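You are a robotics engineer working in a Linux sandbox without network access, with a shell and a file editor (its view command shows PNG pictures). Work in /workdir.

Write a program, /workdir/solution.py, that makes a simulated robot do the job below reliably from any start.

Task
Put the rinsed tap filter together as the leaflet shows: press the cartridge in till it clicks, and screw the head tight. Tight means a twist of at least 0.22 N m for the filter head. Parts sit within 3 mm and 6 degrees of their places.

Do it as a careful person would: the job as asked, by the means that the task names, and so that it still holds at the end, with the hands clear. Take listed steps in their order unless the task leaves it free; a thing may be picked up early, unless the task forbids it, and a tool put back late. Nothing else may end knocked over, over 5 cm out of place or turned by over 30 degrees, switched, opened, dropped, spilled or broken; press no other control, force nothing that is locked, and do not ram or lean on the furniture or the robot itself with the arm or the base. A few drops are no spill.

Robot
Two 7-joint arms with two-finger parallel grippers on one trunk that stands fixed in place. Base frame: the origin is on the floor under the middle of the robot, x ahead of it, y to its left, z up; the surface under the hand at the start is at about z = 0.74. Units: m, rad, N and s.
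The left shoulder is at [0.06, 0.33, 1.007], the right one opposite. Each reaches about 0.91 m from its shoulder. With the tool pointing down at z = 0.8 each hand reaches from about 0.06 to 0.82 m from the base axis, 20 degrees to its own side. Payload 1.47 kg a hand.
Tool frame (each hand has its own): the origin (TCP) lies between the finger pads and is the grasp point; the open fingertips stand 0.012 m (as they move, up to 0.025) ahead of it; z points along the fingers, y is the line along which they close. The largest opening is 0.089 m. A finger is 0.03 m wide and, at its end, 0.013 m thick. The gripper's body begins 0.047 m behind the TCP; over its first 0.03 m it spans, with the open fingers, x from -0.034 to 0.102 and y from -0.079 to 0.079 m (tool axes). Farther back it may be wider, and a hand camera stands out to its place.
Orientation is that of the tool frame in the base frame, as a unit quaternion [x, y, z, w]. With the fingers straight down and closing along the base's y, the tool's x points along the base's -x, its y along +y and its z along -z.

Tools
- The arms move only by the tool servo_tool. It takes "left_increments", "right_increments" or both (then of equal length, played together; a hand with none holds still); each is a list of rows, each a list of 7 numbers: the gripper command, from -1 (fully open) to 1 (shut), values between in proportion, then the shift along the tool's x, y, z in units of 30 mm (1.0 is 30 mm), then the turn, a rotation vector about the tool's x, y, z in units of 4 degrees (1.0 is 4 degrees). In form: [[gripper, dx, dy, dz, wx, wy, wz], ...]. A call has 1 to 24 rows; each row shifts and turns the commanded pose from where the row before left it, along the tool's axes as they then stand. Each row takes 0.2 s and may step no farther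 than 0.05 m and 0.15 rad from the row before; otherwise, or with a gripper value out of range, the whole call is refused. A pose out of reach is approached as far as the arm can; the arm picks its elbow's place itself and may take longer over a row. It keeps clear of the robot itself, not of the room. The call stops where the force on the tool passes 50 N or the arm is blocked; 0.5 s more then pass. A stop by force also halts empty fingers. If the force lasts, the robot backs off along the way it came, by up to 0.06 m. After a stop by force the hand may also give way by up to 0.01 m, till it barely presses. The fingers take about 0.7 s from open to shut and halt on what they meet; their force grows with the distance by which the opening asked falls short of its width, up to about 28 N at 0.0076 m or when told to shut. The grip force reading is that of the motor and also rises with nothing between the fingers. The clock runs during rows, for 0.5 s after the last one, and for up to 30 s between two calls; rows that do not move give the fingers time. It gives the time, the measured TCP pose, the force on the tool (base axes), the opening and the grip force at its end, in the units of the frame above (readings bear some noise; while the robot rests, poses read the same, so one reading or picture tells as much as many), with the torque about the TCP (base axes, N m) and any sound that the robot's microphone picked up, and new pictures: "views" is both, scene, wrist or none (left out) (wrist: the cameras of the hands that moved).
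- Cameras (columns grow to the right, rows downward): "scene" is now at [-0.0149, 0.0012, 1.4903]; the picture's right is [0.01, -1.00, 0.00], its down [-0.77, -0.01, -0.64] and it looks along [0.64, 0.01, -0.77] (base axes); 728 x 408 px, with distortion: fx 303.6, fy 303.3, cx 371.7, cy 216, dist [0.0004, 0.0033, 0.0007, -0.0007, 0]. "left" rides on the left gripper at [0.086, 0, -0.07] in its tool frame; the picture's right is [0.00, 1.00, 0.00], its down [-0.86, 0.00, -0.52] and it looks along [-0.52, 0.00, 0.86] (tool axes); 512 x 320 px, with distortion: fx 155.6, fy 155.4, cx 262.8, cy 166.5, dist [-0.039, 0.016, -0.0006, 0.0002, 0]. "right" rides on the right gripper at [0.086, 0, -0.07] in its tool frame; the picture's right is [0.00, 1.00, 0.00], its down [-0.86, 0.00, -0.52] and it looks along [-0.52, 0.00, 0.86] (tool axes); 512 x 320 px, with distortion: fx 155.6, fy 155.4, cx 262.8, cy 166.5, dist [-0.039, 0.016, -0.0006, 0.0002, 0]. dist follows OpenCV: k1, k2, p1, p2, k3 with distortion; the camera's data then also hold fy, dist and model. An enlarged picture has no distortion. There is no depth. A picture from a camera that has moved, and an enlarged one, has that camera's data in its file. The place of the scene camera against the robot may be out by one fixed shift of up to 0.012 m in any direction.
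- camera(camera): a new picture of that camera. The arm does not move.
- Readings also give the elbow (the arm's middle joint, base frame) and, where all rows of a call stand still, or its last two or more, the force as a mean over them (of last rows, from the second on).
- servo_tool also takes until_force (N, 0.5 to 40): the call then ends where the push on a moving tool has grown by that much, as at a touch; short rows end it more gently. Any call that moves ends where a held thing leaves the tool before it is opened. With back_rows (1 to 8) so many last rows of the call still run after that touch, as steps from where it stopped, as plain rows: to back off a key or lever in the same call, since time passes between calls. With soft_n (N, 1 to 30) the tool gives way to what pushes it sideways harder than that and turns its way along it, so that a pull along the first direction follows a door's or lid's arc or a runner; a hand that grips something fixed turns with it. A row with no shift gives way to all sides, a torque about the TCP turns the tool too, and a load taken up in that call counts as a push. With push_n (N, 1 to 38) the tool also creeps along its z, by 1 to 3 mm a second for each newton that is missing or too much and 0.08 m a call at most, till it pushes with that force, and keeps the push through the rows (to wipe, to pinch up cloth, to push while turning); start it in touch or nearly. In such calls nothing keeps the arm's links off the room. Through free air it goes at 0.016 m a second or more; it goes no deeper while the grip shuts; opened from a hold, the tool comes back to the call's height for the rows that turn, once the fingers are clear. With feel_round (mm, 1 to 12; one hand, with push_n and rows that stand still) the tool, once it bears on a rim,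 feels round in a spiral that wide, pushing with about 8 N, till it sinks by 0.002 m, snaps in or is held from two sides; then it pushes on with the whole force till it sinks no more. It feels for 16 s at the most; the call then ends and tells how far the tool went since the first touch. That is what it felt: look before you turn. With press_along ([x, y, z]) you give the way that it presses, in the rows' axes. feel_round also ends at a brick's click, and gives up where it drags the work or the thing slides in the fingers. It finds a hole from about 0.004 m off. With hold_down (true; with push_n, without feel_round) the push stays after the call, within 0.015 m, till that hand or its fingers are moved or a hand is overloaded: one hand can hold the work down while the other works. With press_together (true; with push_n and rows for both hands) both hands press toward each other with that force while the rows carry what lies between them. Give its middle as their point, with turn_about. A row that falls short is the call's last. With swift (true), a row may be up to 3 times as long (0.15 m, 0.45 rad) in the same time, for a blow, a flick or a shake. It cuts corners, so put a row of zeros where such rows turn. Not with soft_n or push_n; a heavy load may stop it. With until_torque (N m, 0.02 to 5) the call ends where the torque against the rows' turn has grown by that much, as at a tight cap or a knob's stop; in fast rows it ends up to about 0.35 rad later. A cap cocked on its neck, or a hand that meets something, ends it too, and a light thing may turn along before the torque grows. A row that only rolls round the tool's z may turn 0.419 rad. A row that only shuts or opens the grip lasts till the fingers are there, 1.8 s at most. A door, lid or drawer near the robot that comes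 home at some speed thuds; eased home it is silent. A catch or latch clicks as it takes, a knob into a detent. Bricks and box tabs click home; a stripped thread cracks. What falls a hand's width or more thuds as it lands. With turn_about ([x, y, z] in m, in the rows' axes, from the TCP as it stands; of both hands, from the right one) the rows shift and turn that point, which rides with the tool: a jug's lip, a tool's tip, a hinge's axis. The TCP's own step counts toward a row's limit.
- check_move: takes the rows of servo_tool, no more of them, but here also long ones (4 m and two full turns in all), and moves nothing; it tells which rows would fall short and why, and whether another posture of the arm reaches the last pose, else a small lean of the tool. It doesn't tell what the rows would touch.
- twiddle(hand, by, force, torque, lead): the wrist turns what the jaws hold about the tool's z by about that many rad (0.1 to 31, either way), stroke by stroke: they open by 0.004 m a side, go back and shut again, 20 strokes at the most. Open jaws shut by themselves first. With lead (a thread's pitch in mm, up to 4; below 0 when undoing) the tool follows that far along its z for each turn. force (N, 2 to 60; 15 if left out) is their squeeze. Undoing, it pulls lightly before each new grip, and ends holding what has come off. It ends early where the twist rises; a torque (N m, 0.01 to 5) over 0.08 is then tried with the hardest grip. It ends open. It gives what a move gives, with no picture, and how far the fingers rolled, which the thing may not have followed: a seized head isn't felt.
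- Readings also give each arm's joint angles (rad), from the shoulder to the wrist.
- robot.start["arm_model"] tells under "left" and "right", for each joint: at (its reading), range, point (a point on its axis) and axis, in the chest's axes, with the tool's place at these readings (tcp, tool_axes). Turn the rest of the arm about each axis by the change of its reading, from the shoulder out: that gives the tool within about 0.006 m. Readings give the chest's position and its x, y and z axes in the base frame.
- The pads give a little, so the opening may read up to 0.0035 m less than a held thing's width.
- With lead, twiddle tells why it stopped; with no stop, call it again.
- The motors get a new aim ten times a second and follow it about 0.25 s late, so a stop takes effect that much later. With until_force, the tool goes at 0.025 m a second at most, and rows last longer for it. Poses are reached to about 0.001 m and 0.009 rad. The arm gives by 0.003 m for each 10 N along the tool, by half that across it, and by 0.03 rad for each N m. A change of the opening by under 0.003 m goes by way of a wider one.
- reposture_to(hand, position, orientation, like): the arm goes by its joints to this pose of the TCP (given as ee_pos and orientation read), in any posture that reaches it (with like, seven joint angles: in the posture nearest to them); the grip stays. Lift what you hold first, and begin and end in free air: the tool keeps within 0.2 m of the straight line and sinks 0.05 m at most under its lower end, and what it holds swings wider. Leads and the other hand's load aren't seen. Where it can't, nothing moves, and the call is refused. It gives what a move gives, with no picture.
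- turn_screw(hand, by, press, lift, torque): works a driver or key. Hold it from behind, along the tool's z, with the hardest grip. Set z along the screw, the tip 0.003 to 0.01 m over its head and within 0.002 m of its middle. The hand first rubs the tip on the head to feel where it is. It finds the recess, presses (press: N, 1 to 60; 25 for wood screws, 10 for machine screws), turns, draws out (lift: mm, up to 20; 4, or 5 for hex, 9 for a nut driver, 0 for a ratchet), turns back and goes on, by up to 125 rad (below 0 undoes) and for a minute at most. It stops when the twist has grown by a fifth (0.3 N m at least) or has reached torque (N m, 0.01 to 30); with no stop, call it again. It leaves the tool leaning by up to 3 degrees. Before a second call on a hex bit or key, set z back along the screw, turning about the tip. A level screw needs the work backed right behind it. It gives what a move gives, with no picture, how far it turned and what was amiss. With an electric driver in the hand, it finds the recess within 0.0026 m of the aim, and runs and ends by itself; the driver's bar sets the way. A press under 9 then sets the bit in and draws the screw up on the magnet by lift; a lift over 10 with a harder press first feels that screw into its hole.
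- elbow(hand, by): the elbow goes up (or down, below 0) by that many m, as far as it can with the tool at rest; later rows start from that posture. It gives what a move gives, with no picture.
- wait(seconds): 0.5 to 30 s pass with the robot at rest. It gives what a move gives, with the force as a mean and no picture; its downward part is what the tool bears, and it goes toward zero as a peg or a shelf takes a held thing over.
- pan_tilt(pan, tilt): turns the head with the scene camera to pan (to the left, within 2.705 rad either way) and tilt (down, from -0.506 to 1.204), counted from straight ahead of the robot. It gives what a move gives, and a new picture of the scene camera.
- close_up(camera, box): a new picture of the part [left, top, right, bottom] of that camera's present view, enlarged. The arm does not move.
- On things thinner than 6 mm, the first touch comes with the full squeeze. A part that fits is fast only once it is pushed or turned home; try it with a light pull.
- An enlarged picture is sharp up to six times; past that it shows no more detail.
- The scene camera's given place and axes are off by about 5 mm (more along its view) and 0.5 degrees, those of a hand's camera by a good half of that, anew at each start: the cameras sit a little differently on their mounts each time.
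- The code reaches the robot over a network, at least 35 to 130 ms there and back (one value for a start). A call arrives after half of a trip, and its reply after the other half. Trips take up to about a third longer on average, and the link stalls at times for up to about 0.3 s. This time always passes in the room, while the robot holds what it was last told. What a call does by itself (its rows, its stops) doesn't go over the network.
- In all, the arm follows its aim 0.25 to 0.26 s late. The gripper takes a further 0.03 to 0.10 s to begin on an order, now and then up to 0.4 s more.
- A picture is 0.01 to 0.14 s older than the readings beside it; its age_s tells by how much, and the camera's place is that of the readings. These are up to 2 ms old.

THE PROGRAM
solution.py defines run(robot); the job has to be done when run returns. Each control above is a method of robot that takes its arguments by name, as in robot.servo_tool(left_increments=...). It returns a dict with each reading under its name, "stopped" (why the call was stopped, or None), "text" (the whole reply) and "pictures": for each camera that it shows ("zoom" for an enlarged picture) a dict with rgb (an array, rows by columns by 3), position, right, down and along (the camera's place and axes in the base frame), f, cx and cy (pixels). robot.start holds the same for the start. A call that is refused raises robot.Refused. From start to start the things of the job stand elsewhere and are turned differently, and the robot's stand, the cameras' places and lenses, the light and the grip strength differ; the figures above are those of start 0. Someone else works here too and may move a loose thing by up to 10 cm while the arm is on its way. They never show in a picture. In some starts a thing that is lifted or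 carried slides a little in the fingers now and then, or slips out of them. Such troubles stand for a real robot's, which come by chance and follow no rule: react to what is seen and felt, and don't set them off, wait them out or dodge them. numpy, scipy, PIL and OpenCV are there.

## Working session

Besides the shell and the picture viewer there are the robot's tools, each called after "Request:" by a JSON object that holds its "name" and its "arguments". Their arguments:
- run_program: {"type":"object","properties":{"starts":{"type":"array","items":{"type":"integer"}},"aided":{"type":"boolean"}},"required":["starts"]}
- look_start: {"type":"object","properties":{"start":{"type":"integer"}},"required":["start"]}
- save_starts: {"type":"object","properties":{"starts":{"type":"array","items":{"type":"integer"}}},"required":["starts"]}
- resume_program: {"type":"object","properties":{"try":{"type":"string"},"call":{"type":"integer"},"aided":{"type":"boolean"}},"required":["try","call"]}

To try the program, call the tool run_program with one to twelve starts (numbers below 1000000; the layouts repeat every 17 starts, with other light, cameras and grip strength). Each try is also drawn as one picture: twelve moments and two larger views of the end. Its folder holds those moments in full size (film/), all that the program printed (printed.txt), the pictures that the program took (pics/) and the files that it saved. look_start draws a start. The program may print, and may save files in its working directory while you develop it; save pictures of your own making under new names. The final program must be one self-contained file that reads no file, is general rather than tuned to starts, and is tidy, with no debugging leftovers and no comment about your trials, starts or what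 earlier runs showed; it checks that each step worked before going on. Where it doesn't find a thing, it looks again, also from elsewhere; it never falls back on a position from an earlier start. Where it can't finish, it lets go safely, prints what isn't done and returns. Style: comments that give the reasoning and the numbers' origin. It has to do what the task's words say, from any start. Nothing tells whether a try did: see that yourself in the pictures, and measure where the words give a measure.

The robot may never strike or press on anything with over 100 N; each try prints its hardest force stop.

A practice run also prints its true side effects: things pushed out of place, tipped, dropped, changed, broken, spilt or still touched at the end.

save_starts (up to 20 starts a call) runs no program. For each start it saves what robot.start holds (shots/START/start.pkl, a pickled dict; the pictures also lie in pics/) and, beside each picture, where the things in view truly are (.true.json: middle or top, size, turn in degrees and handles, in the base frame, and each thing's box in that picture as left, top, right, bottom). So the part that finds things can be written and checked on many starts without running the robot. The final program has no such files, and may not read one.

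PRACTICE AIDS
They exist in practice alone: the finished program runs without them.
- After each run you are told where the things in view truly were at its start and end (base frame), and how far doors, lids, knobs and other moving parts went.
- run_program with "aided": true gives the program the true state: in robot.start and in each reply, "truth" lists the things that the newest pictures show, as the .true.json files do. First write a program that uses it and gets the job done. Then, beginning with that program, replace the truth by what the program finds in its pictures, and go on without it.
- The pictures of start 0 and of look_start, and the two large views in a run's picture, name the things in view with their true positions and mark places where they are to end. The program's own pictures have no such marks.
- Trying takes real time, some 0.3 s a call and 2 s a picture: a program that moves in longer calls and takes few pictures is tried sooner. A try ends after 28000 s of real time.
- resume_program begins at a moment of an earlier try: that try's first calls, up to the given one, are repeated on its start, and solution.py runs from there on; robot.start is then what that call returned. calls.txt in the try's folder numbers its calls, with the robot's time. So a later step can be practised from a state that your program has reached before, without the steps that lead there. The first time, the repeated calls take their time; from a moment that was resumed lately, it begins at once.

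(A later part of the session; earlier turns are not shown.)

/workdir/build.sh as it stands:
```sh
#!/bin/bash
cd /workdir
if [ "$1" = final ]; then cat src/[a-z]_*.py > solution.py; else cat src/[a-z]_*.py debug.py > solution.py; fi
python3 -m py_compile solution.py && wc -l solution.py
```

```bash
cd /workdir && cat src/f_plan.py debug.py; cat resume.py cont.py
```

```text
# ---------------------------------------------------------------- planning

HOVER = 0.065       # back-off before a grasp: there the hand camera's axis crosses the tool's
SPARE = 0.016       # the fingers open this much wider than the part
AMPLE = 0.015       # more room than this is no better
# Where the fingertips take a part to fit it, as a height over its foot. Cartridge and sleeve:
# just over the bowl's rim when they are home (58 mm). Ring: just clear of what it lies
# on; they feel their way on from there. Head: most of its ribbed band.
TIPS_AT = {CARTRIDGE: 61 * MM, SLEEVE: 61 * MM, RING: 0.8 * MM, HEAD: 15 * MM}
# The fingers stay this high over the bowl's foot: over the rim, the socket, the ring.
TIPS_OVER = {CARTRIDGE: 65 * MM, SLEEVE: 65 * MM, RING: 20 * MM, HEAD: 56 * MM}
SPINS = pose_of(rot(np.radians(np.arange(0, 360, 15))[:, None] * UP))


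def backed(poses, distance):
    return poses @ pose_of(origin=-distance * UP)


def handy(poses):
    """Those tool poses that point down within 62 degrees, with the fingers side by side."""
    return poses[(poses[:, 2, 2] < -0.47) & (np.abs(poses[:, 2, 1]) < 0.3)]


def grasps(body, tilt, station, bite):
    """Tool poses all round a body: tilted from its axis, with the fingertips 'bite' past the
    point of the axis that is 'station' over the foot."""
    axes = rot([0, math.pi + math.radians(tilt), 0])
    origin = station * UP + (bite - fingertip(2 * body.shape.radius)) * axes[:, 2]
    return handy(body.frame @ SPINS @ pose_of(axes, origin))


def placings(held, targets):
    """Tool poses that put the held part at the targets, turned any way about its axis."""
    return handy(np.concatenate([t.frame @ SPINS @ np.linalg.inv(held.frame) for t in targets]))


class Planner:
    """Chooses grasps, places and routes by the room that they leave."""

    def __init__(self, bench, arms):
        self.bench, self.arms = bench, arms

    def room(self, arm, poses, joints, opening, without=(), held=None):
        """The least distance from the hand, its load and the forearm to anything, for each pose."""
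        _, fingers, rest = hand_shape(round(opening, 3))
        if held is not None:
            fingers = np.vstack([fingers, held.skin()])
        links = arm.chain.forward(joints)[1]
        balls = [links[:, 4], (links[:, 4] + links[:, 3]) / 2, backed(poses, 0.24)[:, :3, 3]]
        points = np.concatenate([carried(poses, np.vstack([fingers, rest])), np.stack(balls, axis=1)], axis=1)
        # The fingers are known best and have to go close to the table: there 1 mm counts as 10.
        counts = (len(fingers), len(rest), len(balls))
        pad, worth = np.repeat([0, 4 * MM, 0.065], counts), np.repeat([10, 1, 1], counts)
        ground, things = self.bench.obstacles(without)
        things += [Box((-0.07, -0.09, -0.35), (0.12, 0.09, 0.02), other.parking) for other in self.arms if other is not arm]
        low = np.min([points[..., 2] - self.bench.table] + [box.gap(points) for box in ground], axis=0)
        gaps = np.minimum((low - pad) * worth, np.min([thing.gap(points) for thing in things], axis=0) - pad)
        # Stay over the table: off the robot's trunk and the things at the table's ends.
        hand = points[:, :-len(balls)]
        return np.minimum(gaps.min(axis=1), np.minimum(hand[..., 0] - 0.14, 0.62 - np.abs(hand[..., 1])).min(axis=1))

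    def rate(self, arm, poses, shape, without, lift=0.04):
        """How good each pose is for taking or leaving a part, with the ways in and out; -inf if
        it is out of reach or hits something."""
        score, left = np.full(len(poses), AMPLE), np.arange(len(poses))
        width = 2 * shape.radius
        for stage, opening in ((poses, width), (poses, width + SPARE), (backed(poses, HOVER), width + SPARE),
                               (backed(poses, HOVER / 2), width + SPARE), (shifted(poses, lift * UP), width)):
            if len(left):
                joints, reached = arm.chain.solve(stage[left])
                left, joints = left[reached], joints[reached]
            if len(left):
                room = self.room(arm, stage[left], joints, opening, without)
                score[left] = np.minimum(score[left], room)
                left, joints = left[room > 2 * MM], joints[room > 2 * MM]
        rated = np.full(len(poses), -np.inf)
        if len(left):
            # Between equals: the tool upright, the wrist little turned, the elbow well bent, the hand on its own side.
            across = -poses[left, 1, 3] * np.sign(arm.chain.shoulder[1])
            rated[left] = score[left] - MM * (4 * (1 + poses[left, 2, 2]) + 0.4 * joints[:, 6] ** 2 + joints[:, 4] ** 2
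                                              + 6 * ramp(-joints[:, 3], -1.3, -0.7) + 4 * ramp(across, -0.1, 0.3))
        return rated

    def best(self, arm, poses, shape, without, lift=0.04):
        rated = self.rate(arm, poses, shape, without, lift)
        return (rated.max(), poses[np.argmax(rated)]) if len(poses) else (-np.inf, None)

    def spots(self, shape, lying):
        """Some free, flat places for a part, from which a hand can take it further. A lying
        part points away from the bowl, so that the leaning hand has room to stand it up."""
        places = grid(np.arange(0.40, 0.73, 0.02), np.arange(-0.34, 0.35, 0.02), [0])
        heights = self.bench.floor(places[:, None] + SPINS[:, :3, 0] * (0.055 if lying else shape.radius + 0.02))
        places[:, 2] = heights[:, 0]
        free = np.min([thing.gap(places + 0.01 * UP) for thing in self.bench.obstacles([shape])[1]], axis=0)
        away = (places - self.bench.bowl.foot) * (1, 1, 0)
        score = np.minimum(free, 0.08) - 0.15 * np.linalg.norm(away, axis=1)
        axes = unit(away + 1e-9) if lying else np.tile(UP, (len(places), 1))
        tools = np.array([pose_of(frame_of(-unit(axis + UP), HANGING[:, 0]), place + 0.08 * unit(axis + UP))
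                          for place, axis in zip(places, axes)])
        reached = np.any([arm.chain.solve(tools)[1] for arm in self.arms if self.reaches_bowl(arm)], axis=0)
        score[~reached | (np.ptp(heights, axis=1) > 0) | (free < shape.radius + 0.03)] = -np.inf
        chosen = []
        while len(chosen) < 6 and np.isfinite(score.max()):
            place, axis = places[np.argmax(score)], axes[np.argmax(score)]
            chosen.append(Body(shape, place + lying * (shape.radius * UP - axis * shape.length / 2), axis))
            score[np.linalg.norm(places - place, axis=1) < 0.07] = -np.inf
        return chosen

    def reaches_bowl(self, arm):
        tool = pose_of(HANGING, self.bench.bowl.at(0.19))     # highest pose in fitting
        return arm.chain.solve(tool[None])[1][0]

    def destination(self, arm, held, purpose, targets):
        """Score and tool pose of the best way to leave a held part for a purpose."""
        shape = held.shape
        if purpose != 'fit':
            return self.best(arm, placings(held, targets), shape, [shape])
        if angle(held.axis, -UP) > 20:
            return -np.inf, None
        poses = placings(held, [Body(shape, arm.bowl.at(SEAT[shape]))])
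        if carried(poses[0], hand_shape(round(2 * shape.radius, 3))[1])[:, 2].min() < arm.bowl.at(TIPS_OVER[shape])[2] - 4 * MM:
            return -np.inf, None
        return self.best(arm, poses, shape, [shape, BOWL], self.bench.clear_of_filter(shape))

    def options(self, shape):
        """What can be done with a part, best first: fit it, stand it up for a grasp from above,
        or lay it down so that it can be stood up."""
        yield 'fit', []
        yield 'stand', self.spots(shape, False)
        if shape is not RING:
            yield 'lay', self.spots(shape, True)

    def delivery(self, arm):
        """Purpose and tool pose for what the arm holds."""
        for purpose, targets in self.options(arm.held.shape):
            if purpose == 'fit' or targets:
                score, pose = self.destination(arm, arm.held, purpose, targets)
                if np.isfinite(score):
                    return purpose, pose
        return None, None

    def leaving(self, arm):
        """The last resort: a tool pose that has the held part on a free spot, whichever way it hangs."""
        shape = arm.held.shape
        lowest = max(arm.held.skin()[:, 2].max(), fingertip(2 * shape.radius) + 1 * MM)
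        poses = [shifted(SPINS @ pose_of(HANGING), spot.foot + lowest * UP) for spot in self.spots(shape, False)]
        score, pose = self.best(arm, np.reshape(poses, (-1, 4, 4)), shape, [shape])
        if not np.isfinite(score):
            raise Setback(f'there is no place for the {shape.name}')
        return pose

    def grasp(self, body):
        """The arm and the grasp that bring a part furthest toward the bowl."""
        shape = body.shape
        without = [shape, BOWL] if self.bench.is_on_bowl(body) else [shape]
        for purpose, targets in self.options(shape):
            if purpose == 'fit' or shape is RING or BOWL in without:
                kinds = [(0, TIPS_AT[shape], 0)]
            else:
                stations = (0.35, 0.45) if shape is HEAD else (0.5, 0.65)
                kinds = grid(np.arange(-165, 181, 15), np.array(stations) * shape.length, np.array([10, 6, 3]) * MM)
            found = []
            for arm in self.arms:
                poses = [(pose, kind) for kind in kinds for end in [body, body.reversed()][:1 + shape.two_way]
                         if purpose == 'lay' or abs(kind[0]) <= 60 for pose in grasps(end, *kind)]
                if poses and (purpose == 'fit' or targets):
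                    rated = self.rate(arm, np.array([p for p, _ in poses]), shape, without)
                    # A deep bite holds better. Of each kind of grasp only the best goes on.
                    ranked = sorted(zip(rated + [0.7 * k[2] for _, k in poses], poses), key=lambda r: r[0])
                    found += {tuple(k): (s, arm, p) for s, (p, k) in ranked if np.isfinite(s)}.values()
            best = (-np.inf, None, None)
            for score, arm, pose in sorted(found, key=lambda f: -f[0])[:12]:
                if score + AMPLE - 3 * MM > best[0]:
                    held = facing(body.moved(np.linalg.inv(pose)))
                    best = max(best, (score + self.destination(arm, held, purpose, targets)[0], arm, pose), key=lambda b: b[0])
            if np.isfinite(best[0]):
                return best[1:]
        raise Setback(f'there is no way to take the {shape.name} where it is')

    def route(self, arm, goal):
        """Poses from where the tool is to the goal: the joints turn evenly, which keeps them within
        their range, with a hop over things if need be."""
        ends = np.array([arm.pose, goal])
        inward = unit((arm.chain.shoulder - ends[:, :3, 3]) * (1, 1, 0))
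        without = [] if arm.held is None else [arm.held.shape]
        best = (-np.inf, None)
        for hop in (0, 0.03, 0.06, 0.1, 0.15):
            keys = np.array([ends[0], *shifted(ends, hop * (UP + 0.4 * inward)), ends[1]])
            joints, reached = arm.chain.solve(keys)
            if hop == 0 or reached[1:3].all():
                shares = np.abs(np.diff(joints, axis=0)) * (8, 8, 8, 8, 4, 4, 4)
                joints = np.vstack([joints[:1]] + [np.linspace(a, b, math.ceil(n) + 1)[1:] for a, b, n
                                                   in zip(joints, joints[1:], 2 * shares.max(axis=1))])
                poses = arm.chain.forward(joints)[0]
                room = self.room(arm, poses, joints, max(arm.opening, arm.asked), without, arm.held)
                # The ends are what they are; in between there should be 30 mm.
                margin = room.min() - min(room[0], room[-1], 0.03)
                best = max(best, (margin, [*poses[1:-1], goal], room.min()), key=lambda b: b[0])
                if margin > -2 * MM:
                    break
        if best[0] < -2 * MM and best[2] < 5 * MM:
            raise Setback(f'there is no free way for the {arm.side} hand')
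        return best[1]

    def viewpoint(self, arm, point, roll=0, distance=0.2, aside=0):
        """A tool pose whose camera looks at the point. With no roll the camera is on the far side
        of the hand; 'aside' leans the tool sideways. Of the possible poses, the nearest to that."""
        out = unit((point - arm.chain.shoulder) * (1, 1, 0))
        changes = grid([0, 10, 20, 30, 40], [0, -30, 30, -60, 60, -100, 100], [0, 0.04, 0.08])
        axes = np.array([rot(np.cross(out, UP) * math.radians(lean)) @ rot(out * math.radians(aside))
                         @ frame_of(-UP, rot(UP * math.radians(roll + more)) @ out) for lean, more, _ in changes])
        target = arm.mount[:3, 3] + (distance + changes[:, 2:]) * arm.mount[:3, 2]
        poses = pose_of(axes, point - np.einsum('nij,nj->ni', axes, target))
        joints, reached = arm.chain.solve(poses)
        reached &= self.room(arm, poses, joints, WIDEST) > 0.025
        if not reached.any():
            raise Setback(f'the {arm.side} hand cannot look there')
        return poses[reached][np.argmin((np.abs(changes) @ (1, 0.3, 200))[reached])]


def facing(held):
    """A held part that is the same both ways, with its top toward the palm."""
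    return held.reversed() if held.shape.two_way and held.axis[2] > 0 else held




# ======== debug instrumentation (not part of the final program)
import pickle, traceback
np.set_printoptions(precision=1, suppress=True, linewidth=200)
_N={'cartridge':'filter cartridge','sleeve':'mesh sleeve','head':'filter head','ring':'sealing ring','bowl':'filter bowl'}
_L=[None]; _calls=[0]; _views=[]
def _t(): return f"[{_calls[0]} {_L[0].readings['time']:.0f}s]"
def _b(b):
    return 'None' if b is None else f"{b.shape.name} mid{b.middle*1000} tilt{angle(b.axis,UP):.1f}"
def _err(b):
    if b is None: return ''
    for t in _L[0].readings.get('truth') or []:
        if t['name']==_N[b.shape.name]: return f" ERR{(b.middle-t['centre'])*1000} truetilt {t['tilt']}"
    return ''
def _wrap(cls,name,after):
    f=getattr(cls,name)
    def g(self,*a,**k):
        r=f(self,*a,**k); after(self,r,*a,**k); return r
    setattr(cls,name,g)
_call=Link.call
def _c(self,control,**k):
    _L[0]=self; _calls[0]+=1
    r=_call(self,control,**k)
    for l in r['text'].split('\n'):
        if l.startswith('heard') or 'out of reach' in l or (l.startswith('stopped') and 'as much as was asked' not in l) or (control=='twiddle' and l.startswith('fingers')): print(_t(),'   !!',control,l[:200])
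    return r
Link.call=_c
_sure=[]
_conf=confirm
def confirm(view,guess,*a,**k):
    r=_conf(view,guess,*a,**k); _sure.append(round(float(r[1]),2)); return r
def _s():
    s=list(_sure); _sure.clear(); return s
_wrap(Job,'spot',lambda s,r,v,sh: print(_t(),'spot',sh.name,r,_s(),_b(s.bench.parts.get(sh)),_err(s.bench.parts.get(sh))))
_wrap(Job,'examine',lambda s,r,arm,b: print(_t(),'examine',arm.side,_s(),_b(r),_err(r),'| from bowl',None if r is None else (r.foot-arm.bowl.at(SEAT[r.shape]))*1000))
_ch=Job.check_hold
def _check(self,arm):
    b=arm.held; r=_ch(self,arm); h=arm.held
    print(_t(),'hold',_s(),'foot',h.foot*1000,'axis',np.degrees(h.axis[:2]),'moved',(h.middle-b.middle)*1000,f'{angle(h.axis,b.axis):.1f}',_err(h.moved(arm.pose)),'open',arm.opening,arm.read('grip_force'))
    return r
Job.check_hold=_check
_wrap(Job,'inspect',lambda s,r,arm,sh: print(_t(),'INSPECT',arm.side,_s(),f'rise {r[0]*1000:.1f} square {r[1]}',_b(s.bench.parts[sh]),_err(s.bench.parts[sh]),'top off',(s.bench.parts[sh].at(sh.length)-arm.bowl.foot)[:2]*1000))
_wrap(Job,'take',lambda s,r,sh: print(_t(),'took',sh.name,r.read('opening')*1000,r.read('grip_force')))
_wrap(Job,'calibrate',lambda s,r,arm: print(_t(),'calib',arm.side,_b(arm.bowl),_err(arm.bowl),arm.mount_error*1000,(arm.tint*100)))
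_wrap(Job,'find_bench',lambda s,r: print(_t(),'bench',round(s.bench.sure,2),_b(s.bench.bowl),'leaflet',s.bench.leaflet[:2,3]*1000,np.degrees(rotvec(s.bench.leaflet[:3,:3])[2]).round(1)))
def _d(arm,p): return f"{arm.side} {p[:3,3]*1000} lean {angle(p[:3,2],-UP):.0f} q{arm.chain.solve(p[None])[0][0]}"
_wrap(Planner,'grasp',lambda s,r,b: print(_t(),'GRASP',b.shape.name,_d(*r)))
_wrap(Planner,'delivery',lambda s,r,arm: print(_t(),'DELIVER',r[0],_d(arm,r[1]) if r[0] else ''))
def _pe(arm,p):
    return f"miss{(arm.pose[:3,3]-p[:3,3])*1000} rot{np.degrees(rotvec(arm.pose[:3,:3]@p[:3,:3].T))} F{arm.read('force')}"
_wrap(Arm,'feel',lambda s,r,p,f: print(_t(),'  feel',r,f"z{s.pose[2,3]*1000:.1f}",_pe(s,p)))
_wrap(Arm,'settle',lambda s,r,p,*a: print(_t(),'  settle',_pe(s,p)))
_wrap(Arm,'press',lambda s,r,f: print(_t(),'  press',f,r,f'z{s.pose[2,3]*1000:.1f}',s.read('force')))
def _tr(s,r,arm,p):
    q=arm.chain.solve(p[None])[0][0]; d=arm.read('joint angles')-q
    if np.abs(d).max()>0.9: print(_t(),'  travel drift',arm.side,d,'elbow',arm.read('elbow')*1000)
_wrap(Job,'travel',_tr)
_wrap(Arm,'look',lambda s,r,*a,**k: _views.append((_calls[0],r)))

import io, base64, zlib
_SH={x.name:x for x in (BOWL,CARTRIDGE,SLEEVE,RING,HEAD,SOCKET)}
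_states={}
class _P(pickle.Pickler):
    def persistent_id(s,o):
        if isinstance(o,Shape): return o.name
        if o is _L[0].robot: return 'robot'
        if isinstance(o,type) and globals().get(o.__name__) is o and o.__module__.startswith('<'): return '#'+o.__name__
        if isinstance(o,np.ndarray) and o.size>20000: return 'big'
def _snap(job):
    f=io.BytesIO(); _P(f).dump(job); _states[_calls[0]]=zlib.compress(f.getvalue())
def _restore(robot,data,call):
    class U(pickle.Unpickler):
        def persistent_load(s,k): return robot if k=='robot' else None if k=='big' else globals()[k[1:]] if k[0]=='#' else _SH[k]
    job=U(io.BytesIO(zlib.decompress(base64.b64decode(data)))).load()
    _L[0]=job.link; _calls[0]=call
    job.link.readings.update(robot.start)
    return job
def _before(name):
    f=getattr(Job,name)
    def g(self,*a,**k):
        _snap(self); return f(self,*a,**k)
    setattr(Job,name,g)
for _n in ('advance','insert','screw','deliver','take','set_down','lift'): _before(_n)
_run=run
def run(robot):
    try:
        if 'RESUME' in globals(): probe(_restore(robot,*RESUME))
        else: _run(robot)
    except Exception: traceback.print_exc(limit=-4,file=__import__('sys').stdout)
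    print(_t(),'END')
    pickle.dump(_states,open('states.pkl','wb'))
import sys,pickle,base64,glob,os
run,call,probe=sys.argv[1],int(sys.argv[2]),sys.argv[3]
S=pickle.load(open(glob.glob(f'runs/{run}_*/states.pkl')[0],'rb'))
key=max(k for k in S if k<=call); print('state',key,'of',sorted(S))
os.system('./build.sh')
open('solution.py','a').write(f"\nRESUME=({base64.b64encode(S[key])!r},{call})\n"+open(probe).read())
def probe(job):
    job.catches=0
    job.assemble()
    for arm in job.arms: job.park(arm)
```

```bash
cd /workdir && for s in 0 1; do echo == $s; grep -v -e " spot " -e settle -e feel runs/030_start$s/printed.txt | cut -c1-190; done; ls runs/030_start0
```

```text
== 0
[4 8s] bench 0.63 bowl mid[563.3 -59.7 782. ] tilt0.0 leaflet [766.6 -99.9] -2.2
[18 42s]   travel drift right [-1.   0.4  1.2 -0.  -0.7  0.2  0.5] elbow [ 265.8 -372.6 1214.5]
[20 44s] calib right bowl mid[555.2 -59.7 781.5] tilt0.0  ERR[ 0.2  0.3 -0.5] truetilt 0 [-1.2 -1.8  3.4 -1.2 -0.6 -0.9] [100.5 100.  106.6]
[39 84s] calib left bowl mid[554.7 -60.9 781.5] tilt0.0  ERR[-0.3 -0.9 -0.5] truetilt 0 [-0.2  1.9 -2.7 -1.9  1.7 -3.3] [ 94.3 100.  113.8]
[42 91s] GRASP cartridge left [521.7 193.2 771.5] lean 26 q[0.2 0.4 0.  2.2 0.8 0.6 1.1]
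[46 100s] examine left [0.92, 0.76] cartridge mid[525.3 171.2 754. ] tilt90.3  ERR[-0.7 -1.8 -1. ] truetilt 90 | from bowl [-29.8 190.6  -1.3]
[46 100s] GRASP cartridge left [525.5 193.2 770.4] lean 30 q[0.1 0.4 0.  2.2 0.9 0.7 0.9]
[50 105s] examine left [0.92, 0.74] cartridge mid[525.2 171.6 754.4] tilt90.1  ERR[-0.8 -1.4 -0.6] truetilt 90 | from bowl [-29.9 191.1  -0.9]
[55 112s] took cartridge 29.7 27.5
[56 113s] DELIVER stand left [567.8 174.6 803.4] lean 60 q[-0.   0.9  0.   1.5  0.8  1.6 -2.5]
[60 122s] hold [0.77] foot [-47.3  -0.5  45.2] axis [50.1  0.6] moved [ 0.2  0.4 -0.5] 0.9  ERR[ 0.   0.  -0.9] truetilt 0 open 0.03 27.9
[66 134s] GRASP cartridge left [559.1 162.1 825.6] lean 0 q[0.3 0.4 0.  2.  0.  0.8 0. ]
[70 140s] examine left [0.88] cartridge mid[559.7 159.9 781. ] tilt0.1  ERR[-0.3 -1.1  0. ] truetilt 0 | from bowl [  4.9 220.9 -16. ]
[74 145s] took cartridge 29.9 27.7
[75 146s] DELIVER fit left [554.2 -61.4 842.1] lean 0 q[ 0.7  0.7  0.   1.5  0.   1.  -0. ]
[78 151s] hold [0.85] foot [ 0.1 -0.8 86.2] axis [-0.   1.4] moved [ 0.   1.  -0.4] 1.2  ERR[-0.9 -1.2 -0.9] truetilt 2 open 0.03 28.0
[88 163s]    !! servo_tool heard: snap
[89 165s]   press 15 None z842.2 [ 1.8 -2.4  1.7]
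[97 176s] INSPECT left [0.84, 0.85, 0.87, 0.87] rise 1.0 square True cartridge mid[555.1 -60.9 798. ] tilt1.0  ERR[-0.9 -0.9 -0. ] truetilt 1 top off [ 1.1 -0.3]
[99 183s] GRASP sleeve right [689.  -73.2 772.6] lean 15 q[ 0.4  0.8  0.   1.5 -0.2  0.6  0.6]
[103 193s] examine right [0.92] sleeve mid[702.4 -73.5 758.2] tilt91.0  ERR[ 0.4  0.5 -0.8] truetilt 90 | from bowl [111.2 -12.2   3.3]
[108 200s] took sleeve 37.900000000000006 27.5
[109 201s] DELIVER lay right [ 475.4 -313.4  772.4] lean 15 q[-0.   0.2  0.   2.5  0.6  0.5 -1.8]
[113 209s] hold [0.93] foot [45.8  0.1 25.6] axis [-55.5   0. ] moved [ 0.9 -0.2 -0.5] 0.6  ERR[ 1.   1.4 -0.4] truetilt 89 open 0.038 28.6
[118 217s] GRASP sleeve right [ 478.  -320.2  771.5] lean 29 q[-0.1  0.2  0.   2.4  1.   0.6  0.9]
[122 226s] examine right [0.78] sleeve mid[ 483.4 -302.2  758.9] tilt90.3  ERR[ 0.4 -0.2 -0.1] truetilt 90 | from bowl [ -61.  -208.1    3.6]
[127 234s] took sleeve 38.3 27.5
[128 235s] DELIVER stand right [394.2  30.  794.1] lean 60 q[ 1.2  0.8  0.   1.6 -0.8  1.6  2.6]
[132 243s] hold [0.79] foot [-41.7  -0.6  36.9] axis [49.6 -0.4] moved [-0.1 -0.8 -0.4] 0.4  ERR[0.5 0.  0.2] truetilt 180 open 0.038 27.6
[138 255s] GRASP sleeve left [397.7  20.2 825. ] lean 0 q[ 0.7  0.2  0.   2.3 -0.   0.7 -0. ]
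[142 262s] examine left [0.87] sleeve mid[399.1  18.9 776.3] tilt0.2  ERR[ 0.1 -1.1  0.3] truetilt 180 | from bowl [-155.6   79.7  -15.2]
[147 269s] took sleeve 38.199999999999996 27.9
[148 270s] DELIVER fit left [554.4 -61.  840.8] lean 0 q[ 0.7  0.7  0.   1.5  0.   1.  -0.1]
[151 276s] hold [0.88] foot [ 0.1  1.1 85. ] axis [ 0.2 -0.2] moved [ 0.3  1.2 -0.3] 0.2  ERR[-0.3 -1.7  0.1] truetilt 180 open 0.038 28.2
[169 298s] INSPECT left [0.82, 0.86, 0.93, 0.92] rise 0.2 square True sleeve mid[553.8 -61.1 791.7] tilt0.2  ERR[-0.2 -1.1 -0.3] truetilt 180 top off [-0.9 -0.1]
[171 305s] GRASP ring right [ 507.6 -181.3  782.6] lean 7 q[ 0.3  0.3  0.   2.3  0.   0.4 -0.1]
[175 311s] examine right [0.86] ring mid[ 510.7 -179.4  760.7] tilt0.9  ERR[0.7 0.6 0.7] truetilt 0 | from bowl [ -44.5 -119.7  -40.8]
[186 322s] took ring 56.4 15.1
[187 324s] DELIVER fit right [555.6 -59.7 820.9] lean 0 q[0.5 0.5 0.  1.8 0.  0.8 0. ]
[190 328s] hold [0.95] foot [ 1.2 -0.7 22.1] axis [0.5 1.5] moved [ 1.5 -0.6  0.8] 1.9  ERR[ 0.6  0.4 -0.5] truetilt 2 open 0.056 15.5
[203 345s] INSPECT right [0.87, 0.87, 0.92, 0.91] rise -0.3 square True ring mid[554.7 -59.7 801.2] tilt0.8  ERR[ 0.7  0.3 -0.8] truetilt 0 top off [-0.5  0. ]
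[205 350s] GRASP head right [ 643.2 -208.6  786.5] lean 1 q[0.2 0.6 0.  1.7 0.  0.8 0. ]
[209 356s] examine right [0.88] head mid[ 642.7 -207.4  777. ] tilt0.1  ERR[ 0.7  0.6 -1. ] truetilt 0 | from bowl [  87.6 -147.7  -54. ]
[218 367s] took head 56.800000000000004 27.7
[219 368s] DELIVER fit right [555.5 -59.8 841.5] lean 0 q[ 0.5  0.5  0.   1.8 -0.   0.9 -0. ]
[222 373s] hold [0.83] foot [-0.3 -0.2 39.8] axis [0.4 0.5] moved [0.1 0.3 1.8] 0.2  ERR[ 1.1  1.  -2.8] truetilt 0 open 0.057 27.7
[237 391s] INSPECT right [0.92, 0.92, 0.83, 0.83] rise 5.2 square True head mid[555.  -60.1 836.2] tilt0.3  ERR[-0.   0.9 -1.8] truetilt 0 top off [-0.1 -0.5]
[243 468s]    !! twiddle fingers rolled: 18.186
[243 468s]    !! twiddle stopped: the twist at the wrist rose to the torque asked for
[251 479s]    !! servo_tool stopped in row 5 (right hand): the torque grew by the amount asked; the commanded pose is now the measured one
[259 490s] INSPECT right [0.93, 0.93, 0.88, 0.88] rise -0.5 square True head mid[555.5 -59.5 830.5] tilt0.2  ERR[ 0.5  0.5 -1.5] truetilt 0 top off [0.4 0.2]
The filter is together, the cartridge clicked in and the head tight.
[260 495s] END
== 1
[4 8s] bench 0.65 bowl mid[665.3 -62.3 782. ] tilt0.0 leaflet [ 842.7 -110.4] -9.0
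[18 42s]   travel drift right [-0.6  0.2  1.  -0.  -0.7  0.2  0.4] elbow [ 305.4 -329.4 1172. ]
[20 43s] calib right bowl mid[654.8 -59.4 781.2] tilt0.0  ERR[-0.2  0.6 -0.8] truetilt 0 [-2.5  2.3 -0.1 -8.9 -0.3  5. ] [103.8 100.  100.4]
[39 81s] calib left bowl mid[655.5 -60.8 780.9] tilt0.0  ERR[ 0.5 -0.8 -1.1] truetilt 0 [-1.   0.6  3.8 -0.3  2.8 -1.6] [101.5 100.  101.8]
[47 105s] GRASP cartridge right [ 517.8 -168.8  825.8] lean 2 q[ 0.3  0.2  0.   2.2 -0.   0.7 -0.1]
[51 113s] examine right [0.88] cartridge mid[ 518.2 -169.1  779.6] tilt0.1  ERR[-0.8  0.9 -1.4] truetilt 0 | from bowl [-136.5 -109.7  -17.1]
[55 119s] took cartridge 29.6 27.7
Trying again: the cartridge slipped out of the fingers.
[60 125s] GRASP cartridge right [ 515.4 -175.   825.6] lean 1 q[ 0.3  0.3  0.   2.2  0.   0.7 -0.1]
[64 132s] examine right [0.9] cartridge mid[ 516.7 -172.6  780.2] tilt0.1  ERR[-0.3  1.4 -0.8] truetilt 0 | from bowl [-138.1 -113.2  -16.6]
[70 139s] took cartridge 29.5 27.8
[71 141s] DELIVER fit right [654.9 -59.4 841.3] lean 0 q[0.4 0.8 0.  1.3 0.  1.1 0.2]
[74 146s] hold [0.81] foot [ 0.1  0.3 84.8] axis [-0.4 -1.2] moved [-0.2 -0.5 -1.2] 1.1  ERR[-0.3  1.4 -0.6] truetilt 1 open 0.029 27.8
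[87 162s]    !! servo_tool heard: snap
[88 163s]   press 15 None z840.9 [1.1 0.  2.4]
[96 175s] INSPECT right [0.86, 0.86, 0.82, 0.82] rise 0.5 square True cartridge mid[654.6 -59.  797.2] tilt0.9  ERR[-0.4  1.  -0.8] truetilt 1 top off [0.5 0.5]
[98 180s] GRASP sleeve left [595.6 203.2 771. ] lean 30 q[0.1 0.6 0.  1.9 0.8 0.8 1.1]
[102 188s] examine left [0.84] sleeve mid[599.1 181.  758.4] tilt89.9  ERR[ 0.1  0.  -0.6] truetilt 90 | from bowl [-56.  205.8   3.5]
[108 196s] took sleeve 37.900000000000006 28.0
[109 198s] DELIVER stand left [643.   72.1 803.9] lean 60 q[ 0.1  0.9  0.   1.3  1.1  1.3 -2.3]
[113 206s] hold [0.89] foot [-42.7  -1.3  37.6] axis [49.7 -0.2] moved [-1.5 -1.1 -0.5] 0.3  ERR[ 1.8 -0.6 -0.9] truetilt 1 open 0.038 28.0
[119 218s] GRASP sleeve right [637.9  61.4 834.8] lean 1 q[0.6 1.  0.  0.9 0.  1.2 0.1]
[124 228s] examine right [0.82] sleeve mid[638.5  60.4 785.5] tilt0.3  ERR[-0.5  0.4 -0.5] truetilt 0 | from bowl [-16.1 119.6  -5.8]
[128 234s] took sleeve 37.8 27.5
[129 236s] DELIVER fit right [654.5 -58.8 840.8] lean 0 q[ 0.4  0.8  0.   1.3 -0.   1.1 -0.1]
[132 239s] hold [0.73, 0.64, 0.63, 0.12] foot [-1.6 -0.7 90.3] axis [ 0.6 -1. ] moved [-1.1 -1.7  4.7] 1.2  ERR[-1.2  0.2 -5.8] truetilt 1 open 0.038 28.0
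[132 239s] DELIVER fit right [655.5 -61.5 845.5] lean 1 q[0.4 0.7 0.  1.3 0.  1.  0.4]
[135 243s] hold [0.78] foot [-0.5  0.4 85.1] axis [ 0.1 -1. ] moved [ 0.9  1.  -5.2] 0.4  ERR[-0.1  0.6 -0.4] truetilt 1 open 0.038 28.0
[135 243s] DELIVER fit right [654.9 -60.5 840.3] lean 1 q[0.4 0.7 0.  1.3 0.  1.  0.5]
[138 245s] hold [0.76] foot [-0.7  0.4 84.7] axis [ 0.1 -1. ] moved [-0.2  0.  -0.4] 0.1  ERR[-0.   0.3  0.3] truetilt 0 open 0.038 27.8
[159 272s] INSPECT right [0.88, 0.88, 0.94, 0.93] rise 0.4 square True sleeve mid[655.6 -58.9 791.6] tilt0.8  ERR[-0.4  1.1 -0.4] truetilt 0 top off [0.6 0. ]
[161 278s] GRASP ring right [ 607.2 -180.9  781.5] lean 5 q[ 0.3  0.5  0.   1.9 -0.1  0.6  0.4]
[165 285s] examine right [0.82] ring mid[ 609.7 -179.1  760. ] tilt0.9  ERR[-0.3  0.9 -0. ] truetilt 0 | from bowl [ -45.  -119.8  -41.3]
[174 296s] took ring 56.300000000000004 17.8
[175 298s] DELIVER fit right [655.6 -60.  821.1] lean 0 q[0.4 0.8 0.  1.3 0.  1.  0.2]
[178 302s] hold [0.94] foot [ 0.1 -0.7 21.9] axis [-0.1 -2.1] moved [ 0.7  0.1 -0. ] 2.1  ERR[-0.6  0.7 -1.1] truetilt 2 open 0.056 16.7
[195 323s] INSPECT right [0.93, 0.94, 0.9, 0.9] rise 0.1 square True ring mid[655.4 -59.  801.3] tilt0.9  ERR[-0.6  1.  -0.7] truetilt 0 top off [0.7 0.3]
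[197 329s] GRASP head right [518.5  43.1 781.3] lean 13 q[ 0.7  0.6  0.   1.9 -0.3  0.5  0.1]
[201 337s] examine right [0.9] head mid[523.8  41.7 771.9] tilt13.6  ERR[-0.2  0.7 -2.1] truetilt 13 | from bowl [-124.5  101.2  -58. ]
[207 346s] took head 56.4 27.8
[208 347s] DELIVER fit right [654.4 -60.1 840.5] lean 0 q[0.4 0.8 0.  1.3 0.  1.1 0.1]
[211 352s] hold [0.8] foot [ 0.1 -1.  36.7] axis [ 0.2 -0.7] moved [-0.4 -0.9 -0.6] 0.5  ERR[-0.2  1.3 -2. ] truetilt 1 open 0.056 27.2
Trying again: the head caught on its way in.
[238 378s] DELIVER fit right [654.5 -60.8 839.9] lean 1 q[0.4 0.7 0.  1.3 0.  1.  0.4]
[241 380s] hold [0.78] foot [ 0.5 -0.7 37.2] axis [ 1.  -0.5] moved [0.7 0.4 0.5] 0.9  ERR[-0.4  1.2 -1.4] truetilt 1 open 0.056 26.0
[258 401s] INSPECT right [0.96, 0.96, 0.89, 0.89] rise 5.8 square True head mid[654.2 -59.3 836.6] tilt0.2  ERR[-0.8  0.7 -1.4] truetilt 0 top off [-0.6 -0. ]
[264 474s]    !! twiddle fingers rolled: 18.85
[265 494s]    !! twiddle fingers rolled: 0.14
[265 494s]    !! twiddle stopped: the twist at the wrist rose to the torque asked for
[270 501s]    !! servo_tool stopped in row 4 (right hand): the torque grew by the amount asked; the commanded pose is now the measured one
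[278 511s] INSPECT right [0.94, 0.94, 0.88, 0.89] rise -0.7 square True head mid[654.6 -59.3 830.1] tilt0.3  ERR[-0.4  0.7 -1.9] truetilt 0 top off [-0.2 -0. ]
The filter is together, the cartridge clicked in and the head tight.
[279 517s] END
calls.txt
film
film.png
pics
printed.txt
solution.py
states.pkl
```

Request:
{"name": "run_program", "arguments": {"starts": [4,5,6,8], "aided": true}}

```text
start 4: the program ran to its end; ended at 390 s after 193 calls; force stops 0; side effects: none; picture: runs/031_start4/film.png
truly, at the start (base frame, m): mesh sleeve middle [0.364, 0.027, 0.776], turned 29.0 degrees; sealing ring middle [0.46, -0.18, 0.76], turned -90.0 degrees; filter cartridge middle [0.578, -0.255, 0.781], turned 66.0 degrees; filter head middle [0.366, -0.205, 0.773], turned -61.0 degrees; filter bowl middle [0.505, -0.06, 0.782], turned -90.0 degrees; steel plate middle [0.505, -0.06, 0.751], turned -90.0 degrees
truly, at the end (base frame, m): mesh sleeve middle [0.505, -0.06, 0.792], turned 21.0 degrees; sealing ring middle [0.505, -0.06, 0.802], turned -91.0 degrees; filter cartridge middle [0.505, -0.06, 0.798], turned 91.0 degrees; filter head middle [0.505, -0.06, 0.832], turned -45.0 degrees
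3 -59.6 801.6] tilt0.2  ERR[ 0.3  0.4 -0.4] truetilt 0 top off [-0.2 -0.4]
[142 232s] spot head True [0.9] head mid[ 366.4 -206.5  771.9] tilt11.7  ERR[ 0.4 -1.5 -1.1] truetilt 11
[142 232s] GRASP head left [ 364.5 -206.5  781. ] lean 12 q[ 1.1  0.7  0.   1.7 -0.3  0.7  0. ]
[147 242s] examine left [0.83] head mid[ 365.4 -206.2  771.2] tilt11.1  ERR[-0.6 -1.2 -1.8] truetilt 11 | from bowl [-133.2 -145.3  -59. ]
[149 247s]   feel False z784.2 miss[ 1.5 -0.5  1. ] rot[-0.1 -0.   0.3] F[-0.4  0.4 -1.1]
[150 248s]   settle miss[ 0.6  0.  -0.6] rot[-0.1 -0.   0.3] F[0.2 0.7 0.6]
[151 248s]   feel False z780.4 miss[-1.1  0.   0.1] rot[-0.   0.  -0.2] F[ 0.6 -0.5 -0.3]
[152 250s] took head 56.300000000000004 19.8
[153 251s] DELIVER fit left [503.6 -61.4 841.3] lean 0 q[ 0.7  0.5  0.   1.7 -0.   0.9 -0.1]
[156 256s] hold [0.76] foot [-0.9  1.7 38. ] axis [ 0.  -0.7] moved [-0.8  2.   0. ] 0.7  ERR[-1.9 -0.7 -2. ] truetilt 0 open 0.056 19.4
[157 256s]   settle miss[-0.3  0.1  0.2] rot[-0.2 -0.1  0.3] F[ 0.4 -0.2  0.5]
[158 259s]   feel False z854.4 miss[-0.6 -0.7 -0.9] rot[-0.2  0.  -0.3] F[-0.2 -0.8 -0.2]
[160 260s]   settle miss[-0.1 -0.2 -0.2] rot[-0.2 -0.1 -0.2] F[-0.3  1.  -0.2]
[161 262s]   feel True z850.5 miss[ 0.9 -0.7 11.2] rot[-0.2 -0.1 -0.2] F[ 0.3 -0.3  0.5]
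[163 264s]   settle miss[-0.1 -0.3  1.6] rot[0.2 0.3 0.1] F[ 0.   0.3 -0.1]
[164 265s]   feel True z846.5 miss[ 0.1 -0.1  7.2] rot[ 0.  -0.1  0.1] F[-0.2 -0.2  0.4]
[172 276s] INSPECT left [0.94, 0.94, 0.92, 0.92] rise 5.8 square True head mid[504.4 -60.8 836.5] tilt0.4  ERR[-0.6 -0.8 -1.5] truetilt 0 top off [0.6 0.1]
[176 284s]   feel False z848.4 miss[ 0.7  0.1 -0.3] rot[-0.1  0.1 -0. ] F[ 0.1  0.4 -0.8]
[177 284s]   settle miss[-0.2  0.1  0.4] rot[-0.  -0.4 -0. ] F[ 0.   0.3 -0.5]
[178 285s]   feel False z845.5 miss[-0.4  0.1 -0.2] rot[-0.1  0.1 -0. ] F[-0.7  0.6  0.5]
[179 347s]    !! twiddle fingers rolled: 18.85
[180 366s]    !! twiddle fingers rolled: 0.035
[180 366s]    !! twiddle stopped: the twist at the wrist rose to the torque asked for
[182 369s]   settle miss[-0.2 -0.1 -0.5] rot[-0. -0. -0.] F[-0.4  1.2  0.2]
[184 372s]    !! servo_tool stopped in row 5 (left hand): the torque grew by the amount asked; the commanded pose is now the measured one
[192 383s] INSPECT left [0.89, 0.89, 0.94, 0.93] rise -0.2 square True head mid[503.8 -61.  830.6] tilt0.6  ERR[-1.2 -1.  -1.4] truetilt 0 top off [ 0.1 -0. ]
The filter is together, the cartridge clicked in and the head tight.
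[193 390s] END

start 5: the program ran to its end; ended at 517 s after 271 calls; force stops 0; side effects: none; picture: runs/031_start5/film.png
truly, at the start (base frame, m): mesh sleeve middle [0.642, 0.224, 0.759], turned 177.0 degrees; sealing ring middle [0.51, -0.13, 0.76], turned -90.0 degrees; filter cartridge middle [0.511, -0.246, 0.755], turned -2.0 degrees; filter head middle [0.689, -0.186, 0.773], turned 32.0 degrees; filter bowl middle [0.555, -0.01, 0.782], turned -90.0 degrees; steel plate middle [0.555, -0.01, 0.751], turned -90.0 degrees
truly, at the end (base frame, m): mesh sleeve middle [0.556, -0.01, 0.792], turned -70.0 degrees; sealing ring middle [0.555, -0.011, 0.802], turned -60.0 degrees; filter cartridge middle [0.555, -0.01, 0.798], turned 170.0 degrees; filter head middle [0.555, -0.01, 0.832], turned 16.0 degrees
2  0.3  1.7]
[216 354s] hold [0.74, 0.77, 0.7, 0.35] foot [-11.6   1.3  31. ] axis [31.  -0.9] moved [ 2.2  1.6 -1.6] 2.7  ERR[ 0.3 -0.7 -0.2] truetilt 1 open 0.057 27.6
[217 357s]   feel True z782.2 miss[ 0.3 -0.1  3.9] rot[-0.4  0.6 -0.1] F[0.  0.3 0.4]
[222 366s] spot head True [0.89] head mid[ 601.3 -141.5  776.9] tilt0.9  ERR[ 1.3 -2.5 -1.1] truetilt 0
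[222 366s] GRASP head right [ 601.4 -141.5  786.1] lean 1 q[0.3 0.6 0.  1.8 0.  0.8 0.1]
[226 372s] examine right [0.9] head mid[ 600.8 -139.6  776.3] tilt0.3  ERR[ 0.8 -0.6 -1.7] truetilt 0 | from bowl [  45.8 -128.4  -54.1]
[228 376s]   feel False z789.5 miss[ 0.2 -0.6  1. ] rot[-0.2  0.1 -0. ] F[-0.2 -0.1  0.1]
[228 376s]   settle miss[ 0.2 -0.6  1. ] rot[-0.2  0.1 -0. ] F[-0.2 -0.1  0.1]
[229 377s]   feel False z786.5 miss[ 0.5 -0.5  1. ] rot[ 0.4 -0.3 -0. ] F[ 0.1 -0.2 -0.2]
[230 379s] took head 56.800000000000004 27.9
[231 380s] DELIVER fit right [555.2 -11.6 840. ] lean 0 q[0.6 0.5 0.  1.7 0.  0.9 0. ]
[234 384s] hold [0.82] foot [-0.6  1.  36.1] axis [ 0.3 -0.2] moved [-0.3  1.4 -1. ] 0.0  ERR[ 0.7 -0.5 -0.8] truetilt 0 open 0.057 28.0
[236 386s]   settle miss[-0.3 -0.3 -0.4] rot[ 0.1 -0.2 -0.3] F[-0.5  0.4 -0.2]
[237 388s]   feel False z853.6 miss[0.8 0.5 0.6] rot[-0.2  0.4  0.5] F[-0.4  0.8 -0.9]
[242 392s]   settle miss[-0.4  0.3 -0.5] rot[-0.2 -0.3  0. ] F[-0.4 -0.3 -0.5]
[243 393s]   feel True z845.8 miss[0.4 0.5 8.8] rot[-0.  -0.1 -0.1] F[ 1.3 -1.4 -0.5]
[251 404s] INSPECT right [0.93, 0.93, 0.82, 0.81] rise 5.4 square True head mid[554.9 -11.  835.8] tilt0.3  ERR[-0.1 -1.  -2.2] truetilt 0 top off [0.1 0. ]
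[255 412s]   feel False z847.6 miss[-0.3 -0.  -0.4] rot[-0.1  0.1 -0.1] F[-0.1  0.   0.1]
[255 412s]   settle miss[-0.3 -0.  -0.4] rot[-0.1  0.1 -0.1] F[-0.1  0.   0.1]
[256 413s]   feel False z844.6 miss[ 0.6  0.2 -0.4] rot[-0.1 -0.4  0.4] F[-0.4  0.5 -0.5]
[257 475s]    !! twiddle fingers rolled: 18.85
[258 495s]    !! twiddle fingers rolled: 0.035
[258 495s]    !! twiddle stopped: the twist at the wrist rose to the torque asked for
[260 498s]   settle miss[0.3 0.6 0.1] rot[-0.2  0.2  0.1] F[-0.3 -0.2  0.2]
[262 501s]    !! servo_tool stopped in row 6 (right hand): the torque grew by the amount asked; the commanded pose is now the measured one
[270 511s] INSPECT right [0.95, 0.95, 0.82, 0.82] rise -0.3 square True head mid[555.  -11.1 830.1] tilt0.2  ERR[-0.  -1.1 -1.9] truetilt 0 top off [ 0.2 -0. ]
The filter is together, the cartridge clicked in and the head tight.
[271 517s] END

start 6: the program ran to its end; ended at 583 s after 343 calls; force stops 0; side effects: none; picture: runs/031_start6/film.png
truly, at the start (base frame, m): mesh sleeve middle [0.44, -0.1, 0.759], turned 95.0 degrees; sealing ring middle [0.56, -0.13, 0.76], turned -90.0 degrees; filter cartridge middle [0.605, 0.138, 0.791], turned 91.0 degrees; filter head middle [0.753, 0.083, 0.768], turned 169.0 degrees; filter bowl middle [0.605, -0.01, 0.782], turned -90.0 degrees; steel plate middle [0.605, -0.01, 0.751], turned -90.0 degrees
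truly, at the end (base frame, m): mesh sleeve middle [0.606, -0.011, 0.792], turned 41.0 degrees; sealing ring middle [0.604, -0.01, 0.802], turned -154.0 degrees; filter cartridge middle [0.605, -0.011, 0.798], turned 73.0 degrees; filter head middle [0.605, -0.01, 0.832], turned 147.0 degrees
]   settle miss[-0.5 -0.4  0.4] rot[-0.3 -0.  -0.4] F[-0.9  0.5 -0.7]
[274 423s]   feel True z846.4 miss[-0.1 -0.1 12.9] rot[-0.3 -0.  -0.4] F[-0.2  0.8  0. ]
[280 428s]   settle miss[-0.4 -0.7 -0.9] rot[-0.2 -0.   0.1] F[-0.2  0.9  0.1]
[281 429s]   feel True z846.4 miss[ 0.3 -0.8 12.9] rot[0.3 0.4 0.1] F[ 0.   0.  -0.4]
Trying again: the head caught on its way in.
[283 431s] DELIVER fit left [602.6  -9.  835.5] lean 13 q[ 0.6  0.6  0.   1.7 -0.   0.6  0.1]
[286 433s] hold [0.74, 0.75, 0.74, 0.74] foot [-8.4 -0.4 31. ] axis [12.   0.1] moved [-3.6  0.5 -0.7] 1.1  ERR[ 0.4  0.9 -0.2] truetilt 1 open 0.056 26.9
[291 438s]   settle miss[ 0.  -0.4  0.8] rot[ 0.2 -0.2 -0.1] F[1.2 0.2 0.5]
[292 440s]   feel False z849.4 miss[ 0.8 -1.  -0.2] rot[-0.3  0.4 -0. ] F[ 1.  -0.7 -0.3]
[297 444s]   settle miss[0.9 0.5 0.5] rot[-0.  -0.1 -0.1] F[ 0.   0.2 -1. ]
[298 445s]   feel True z846.1 miss[ 1.6 -0.7 12.5] rot[-0.  -0.1 -0.1] F[-1.3  0.7  0.7]
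[304 450s]   settle miss[-0.4  0.5 -0.1] rot[-0.  -0.1 -0.1] F[ 0.6  0.1 -1.2]
[305 452s]   feel True z844.8 miss[ 0.2 -0.2 11.2] rot[-0.1 -0.3  0.2] F[ 0.3 -0.2 -1.4]
[309 455s]   settle miss[ 0.  -0.4  0.2] rot[ 0.2 -0.  -0.1] F[-0.1  1.8 -1.3]
[310 456s]   feel True z849.8 miss[-0.1 -0.2 16.2] rot[ 0.1  0.  -0.2] F[ 0.1  0.7 -2.3]
[313 458s]   settle miss[-0.2 -0.1  0.1] rot[-0.2 -0.1  0.3] F[ 0.4 -0.6 -1.3]
[314 460s]   feel True z842.1 miss[ 0.4 -0.6  8.5] rot[-0.3  0.   0.2] F[-0.4 -0.1 -0.9]
[322 471s] INSPECT left [0.9, 0.91, 0.89, 0.89] rise 5.6 square True head mid[604.9  -9.  836.6] tilt0.1  ERR[-0.1  1.  -1.4] truetilt 0 top off [0.1 0.2]
[326 479s]   feel False z849.8 miss[ 0.4 -1.3  1. ] rot[-0.1  0.  -0.2] F[-0.5 -0.5 -0.1]
[327 479s]   settle miss[ 0.2 -0.2  0.2] rot[-0.2  0.1  0.5] F[ 0.3  0.6 -0.3]
[328 480s]   feel False z845.9 miss[0.4 0.5 0.1] rot[ 0.4 -0.3 -0.2] F[ 0.4  0.2 -0.1]
[329 541s]    !! twiddle fingers rolled: 18.85
[330 561s]    !! twiddle fingers rolled: 0.035
[330 561s]    !! twiddle stopped: the twist at the wrist rose to the torque asked for
[332 563s]   settle miss[0.3 0.6 0.5] rot[-0.1 -0.1  0.2] F[ 0.  -0.5 -1. ]
[334 566s]    !! servo_tool stopped in row 4 (left hand): the torque grew by the amount asked; the commanded pose is now the measured one
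[342 577s] INSPECT left [0.92, 0.92, 0.9, 0.88] rise -0.2 square True head mid[604.7  -9.3 830.8] tilt0.2  ERR[-0.3  0.7 -1.2] truetilt 0 top off [-0.1 -0.1]
The filter is together, the cartridge clicked in and the head tight.
[343 583s] END

start 8: the program ran to its end; ended at 440 s after 239 calls; force stops 0; side effects: none; picture: runs/031_start8/film.png
truly, at the start (base frame, m): mesh sleeve middle [0.703, 0.104, 0.786], turned 164.0 degrees; sealing ring middle [0.56, -0.03, 0.76], turned -90.0 degrees; filter cartridge middle [0.553, -0.119, 0.781], turned 13.0 degrees; filter head middle [0.69, 0.033, 0.778], turned 86.0 degrees; filter bowl middle [0.605, 0.09, 0.782], turned -90.0 degrees; steel plate middle [0.605, 0.09, 0.751], turned -90.0 degrees
truly, at the end (base frame, m): mesh sleeve middle [0.606, 0.091, 0.792], turned -152.0 degrees; sealing ring middle [0.605, 0.09, 0.802], turned -78.0 degrees; filter cartridge middle [0.605, 0.09, 0.798], turned 42.0 degrees; filter head middle [0.605, 0.09, 0.832], turned 75.0 degrees
lt0.9  ERR[-1.9  0.8 -0.5] truetilt 0
[175 275s] GRASP head left [688.3  33.8 786.7] lean 1 q[0.4 1.  0.  1.  0.  1.1 0.1]
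[179 283s] examine left [0.89] head mid[690.8  32.5 778.2] tilt0.3  ERR[ 0.8 -0.5  0.2] truetilt 0 | from bowl [ 85.5 -56.9 -53. ]
[181 287s]   feel False z792.4 miss[-0.1  2.2  2. ] rot[ 0.3 -0.3  0. ] F[-0.6  0.2 -0.1]
[182 288s]   settle miss[-0.2 -0.2  0.9] rot[-0.2  0.3  0. ] F[-0.5  0.2  0.1]
[183 289s]   feel False z787.0 miss[-0.   1.  -0.4] rot[ 0.2 -0.3  0. ] F[ 0.5  0.4 -0.1]
[184 291s] took head 56.7 21.2
[185 292s] DELIVER fit left [605.3  90.3 840.1] lean 0 q[ 0.4  0.5  0.   1.7 -0.   0.9  0. ]
[188 297s] hold [0.79] foot [-0.6  0.4 37.6] axis [ 0.5 -0.4] moved [-0.6 -0.6  1.2] 0.3  ERR[ 0.1 -0.7 -1. ] truetilt 0 open 0.057 20.8
[193 301s]   settle miss[ 0.8  0.3 -1.3] rot[-0.3  0.1  0.1] F[-0.4 -0.5 -0.5]
[194 303s]   feel False z855.4 miss[-0.3 -0.7  0.1] rot[ 0.2 -0.1 -0.1] F[-0.1 -0.5 -0.1]
[199 307s]   settle miss[-0.2  0.2 -1.2] rot[-0.2  0.   0.2] F[-0.6 -0.3 -1.2]
[200 308s]   feel True z850.1 miss[ 0.1  0.1 10.8] rot[-0.2  0.   0.2] F[-0.1 -1.  -0.1]
[202 309s]   settle miss[-0.4 -0.1 -0.7] rot[ 0.3 -0.2 -0.3] F[ 0.  -0.6 -1. ]
[203 310s]   feel True z851.8 miss[ 0.3 -0.  12.5] rot[ 0.3 -0.1 -0.3] F[-0.4  0.  -0.3]
[209 315s]   settle miss[-0.6 -0.3 -0.7] rot[ 0.5 -0.3 -0. ] F[ 0.4  0.2 -0.9]
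[210 316s]   feel True z847.1 miss[-0.3  0.3  7.8] rot[-0.2 -0.2  0.1] F[1.3 0.2 0.6]
[218 327s] INSPECT left [0.91, 0.91, 0.92, 0.93] rise 5.8 square True head mid[605.1  89.5 837.1] tilt0.2  ERR[ 0.1 -0.5 -0.9] truetilt 0 top off [-0.3 -0. ]
[222 335s]   feel False z849.6 miss[-0.   0.1  0.3] rot[-0.3 -0.1  0.1] F[-0.3  0.1  0. ]
[222 335s]   settle miss[-0.   0.1  0.3] rot[-0.3 -0.1  0.1] F[-0.3  0.1  0. ]
[223 336s]   feel False z847.1 miss[-0.3  0.2  0.8] rot[-0.3 -0.2 -0.5] F[ 0.7 -0.4  0.2]
[224 398s]    !! twiddle fingers rolled: 18.85
[225 418s]    !! twiddle fingers rolled: 0.14
[225 418s]    !! twiddle stopped: the twist at the wrist rose to the torque asked for
[228 420s]   settle miss[ 0.4 -0.   0.2] rot[ 0.  -0.4  0.3] F[-0.4  0.6 -0.1]
[230 424s]    !! servo_tool stopped in row 5 (left hand): the torque grew by the amount asked; the commanded pose is now the measured one
[238 434s] INSPECT left [0.93, 0.94, 0.92, 0.92] rise -0.2 square True head mid[605.3  89.5 831. ] tilt0.2  ERR[ 0.3 -0.5 -1. ] truetilt 0 top off [ 0.1 -0.1]
The filter is together, the cartridge clicked in and the head tight.
[239 440s] END
```

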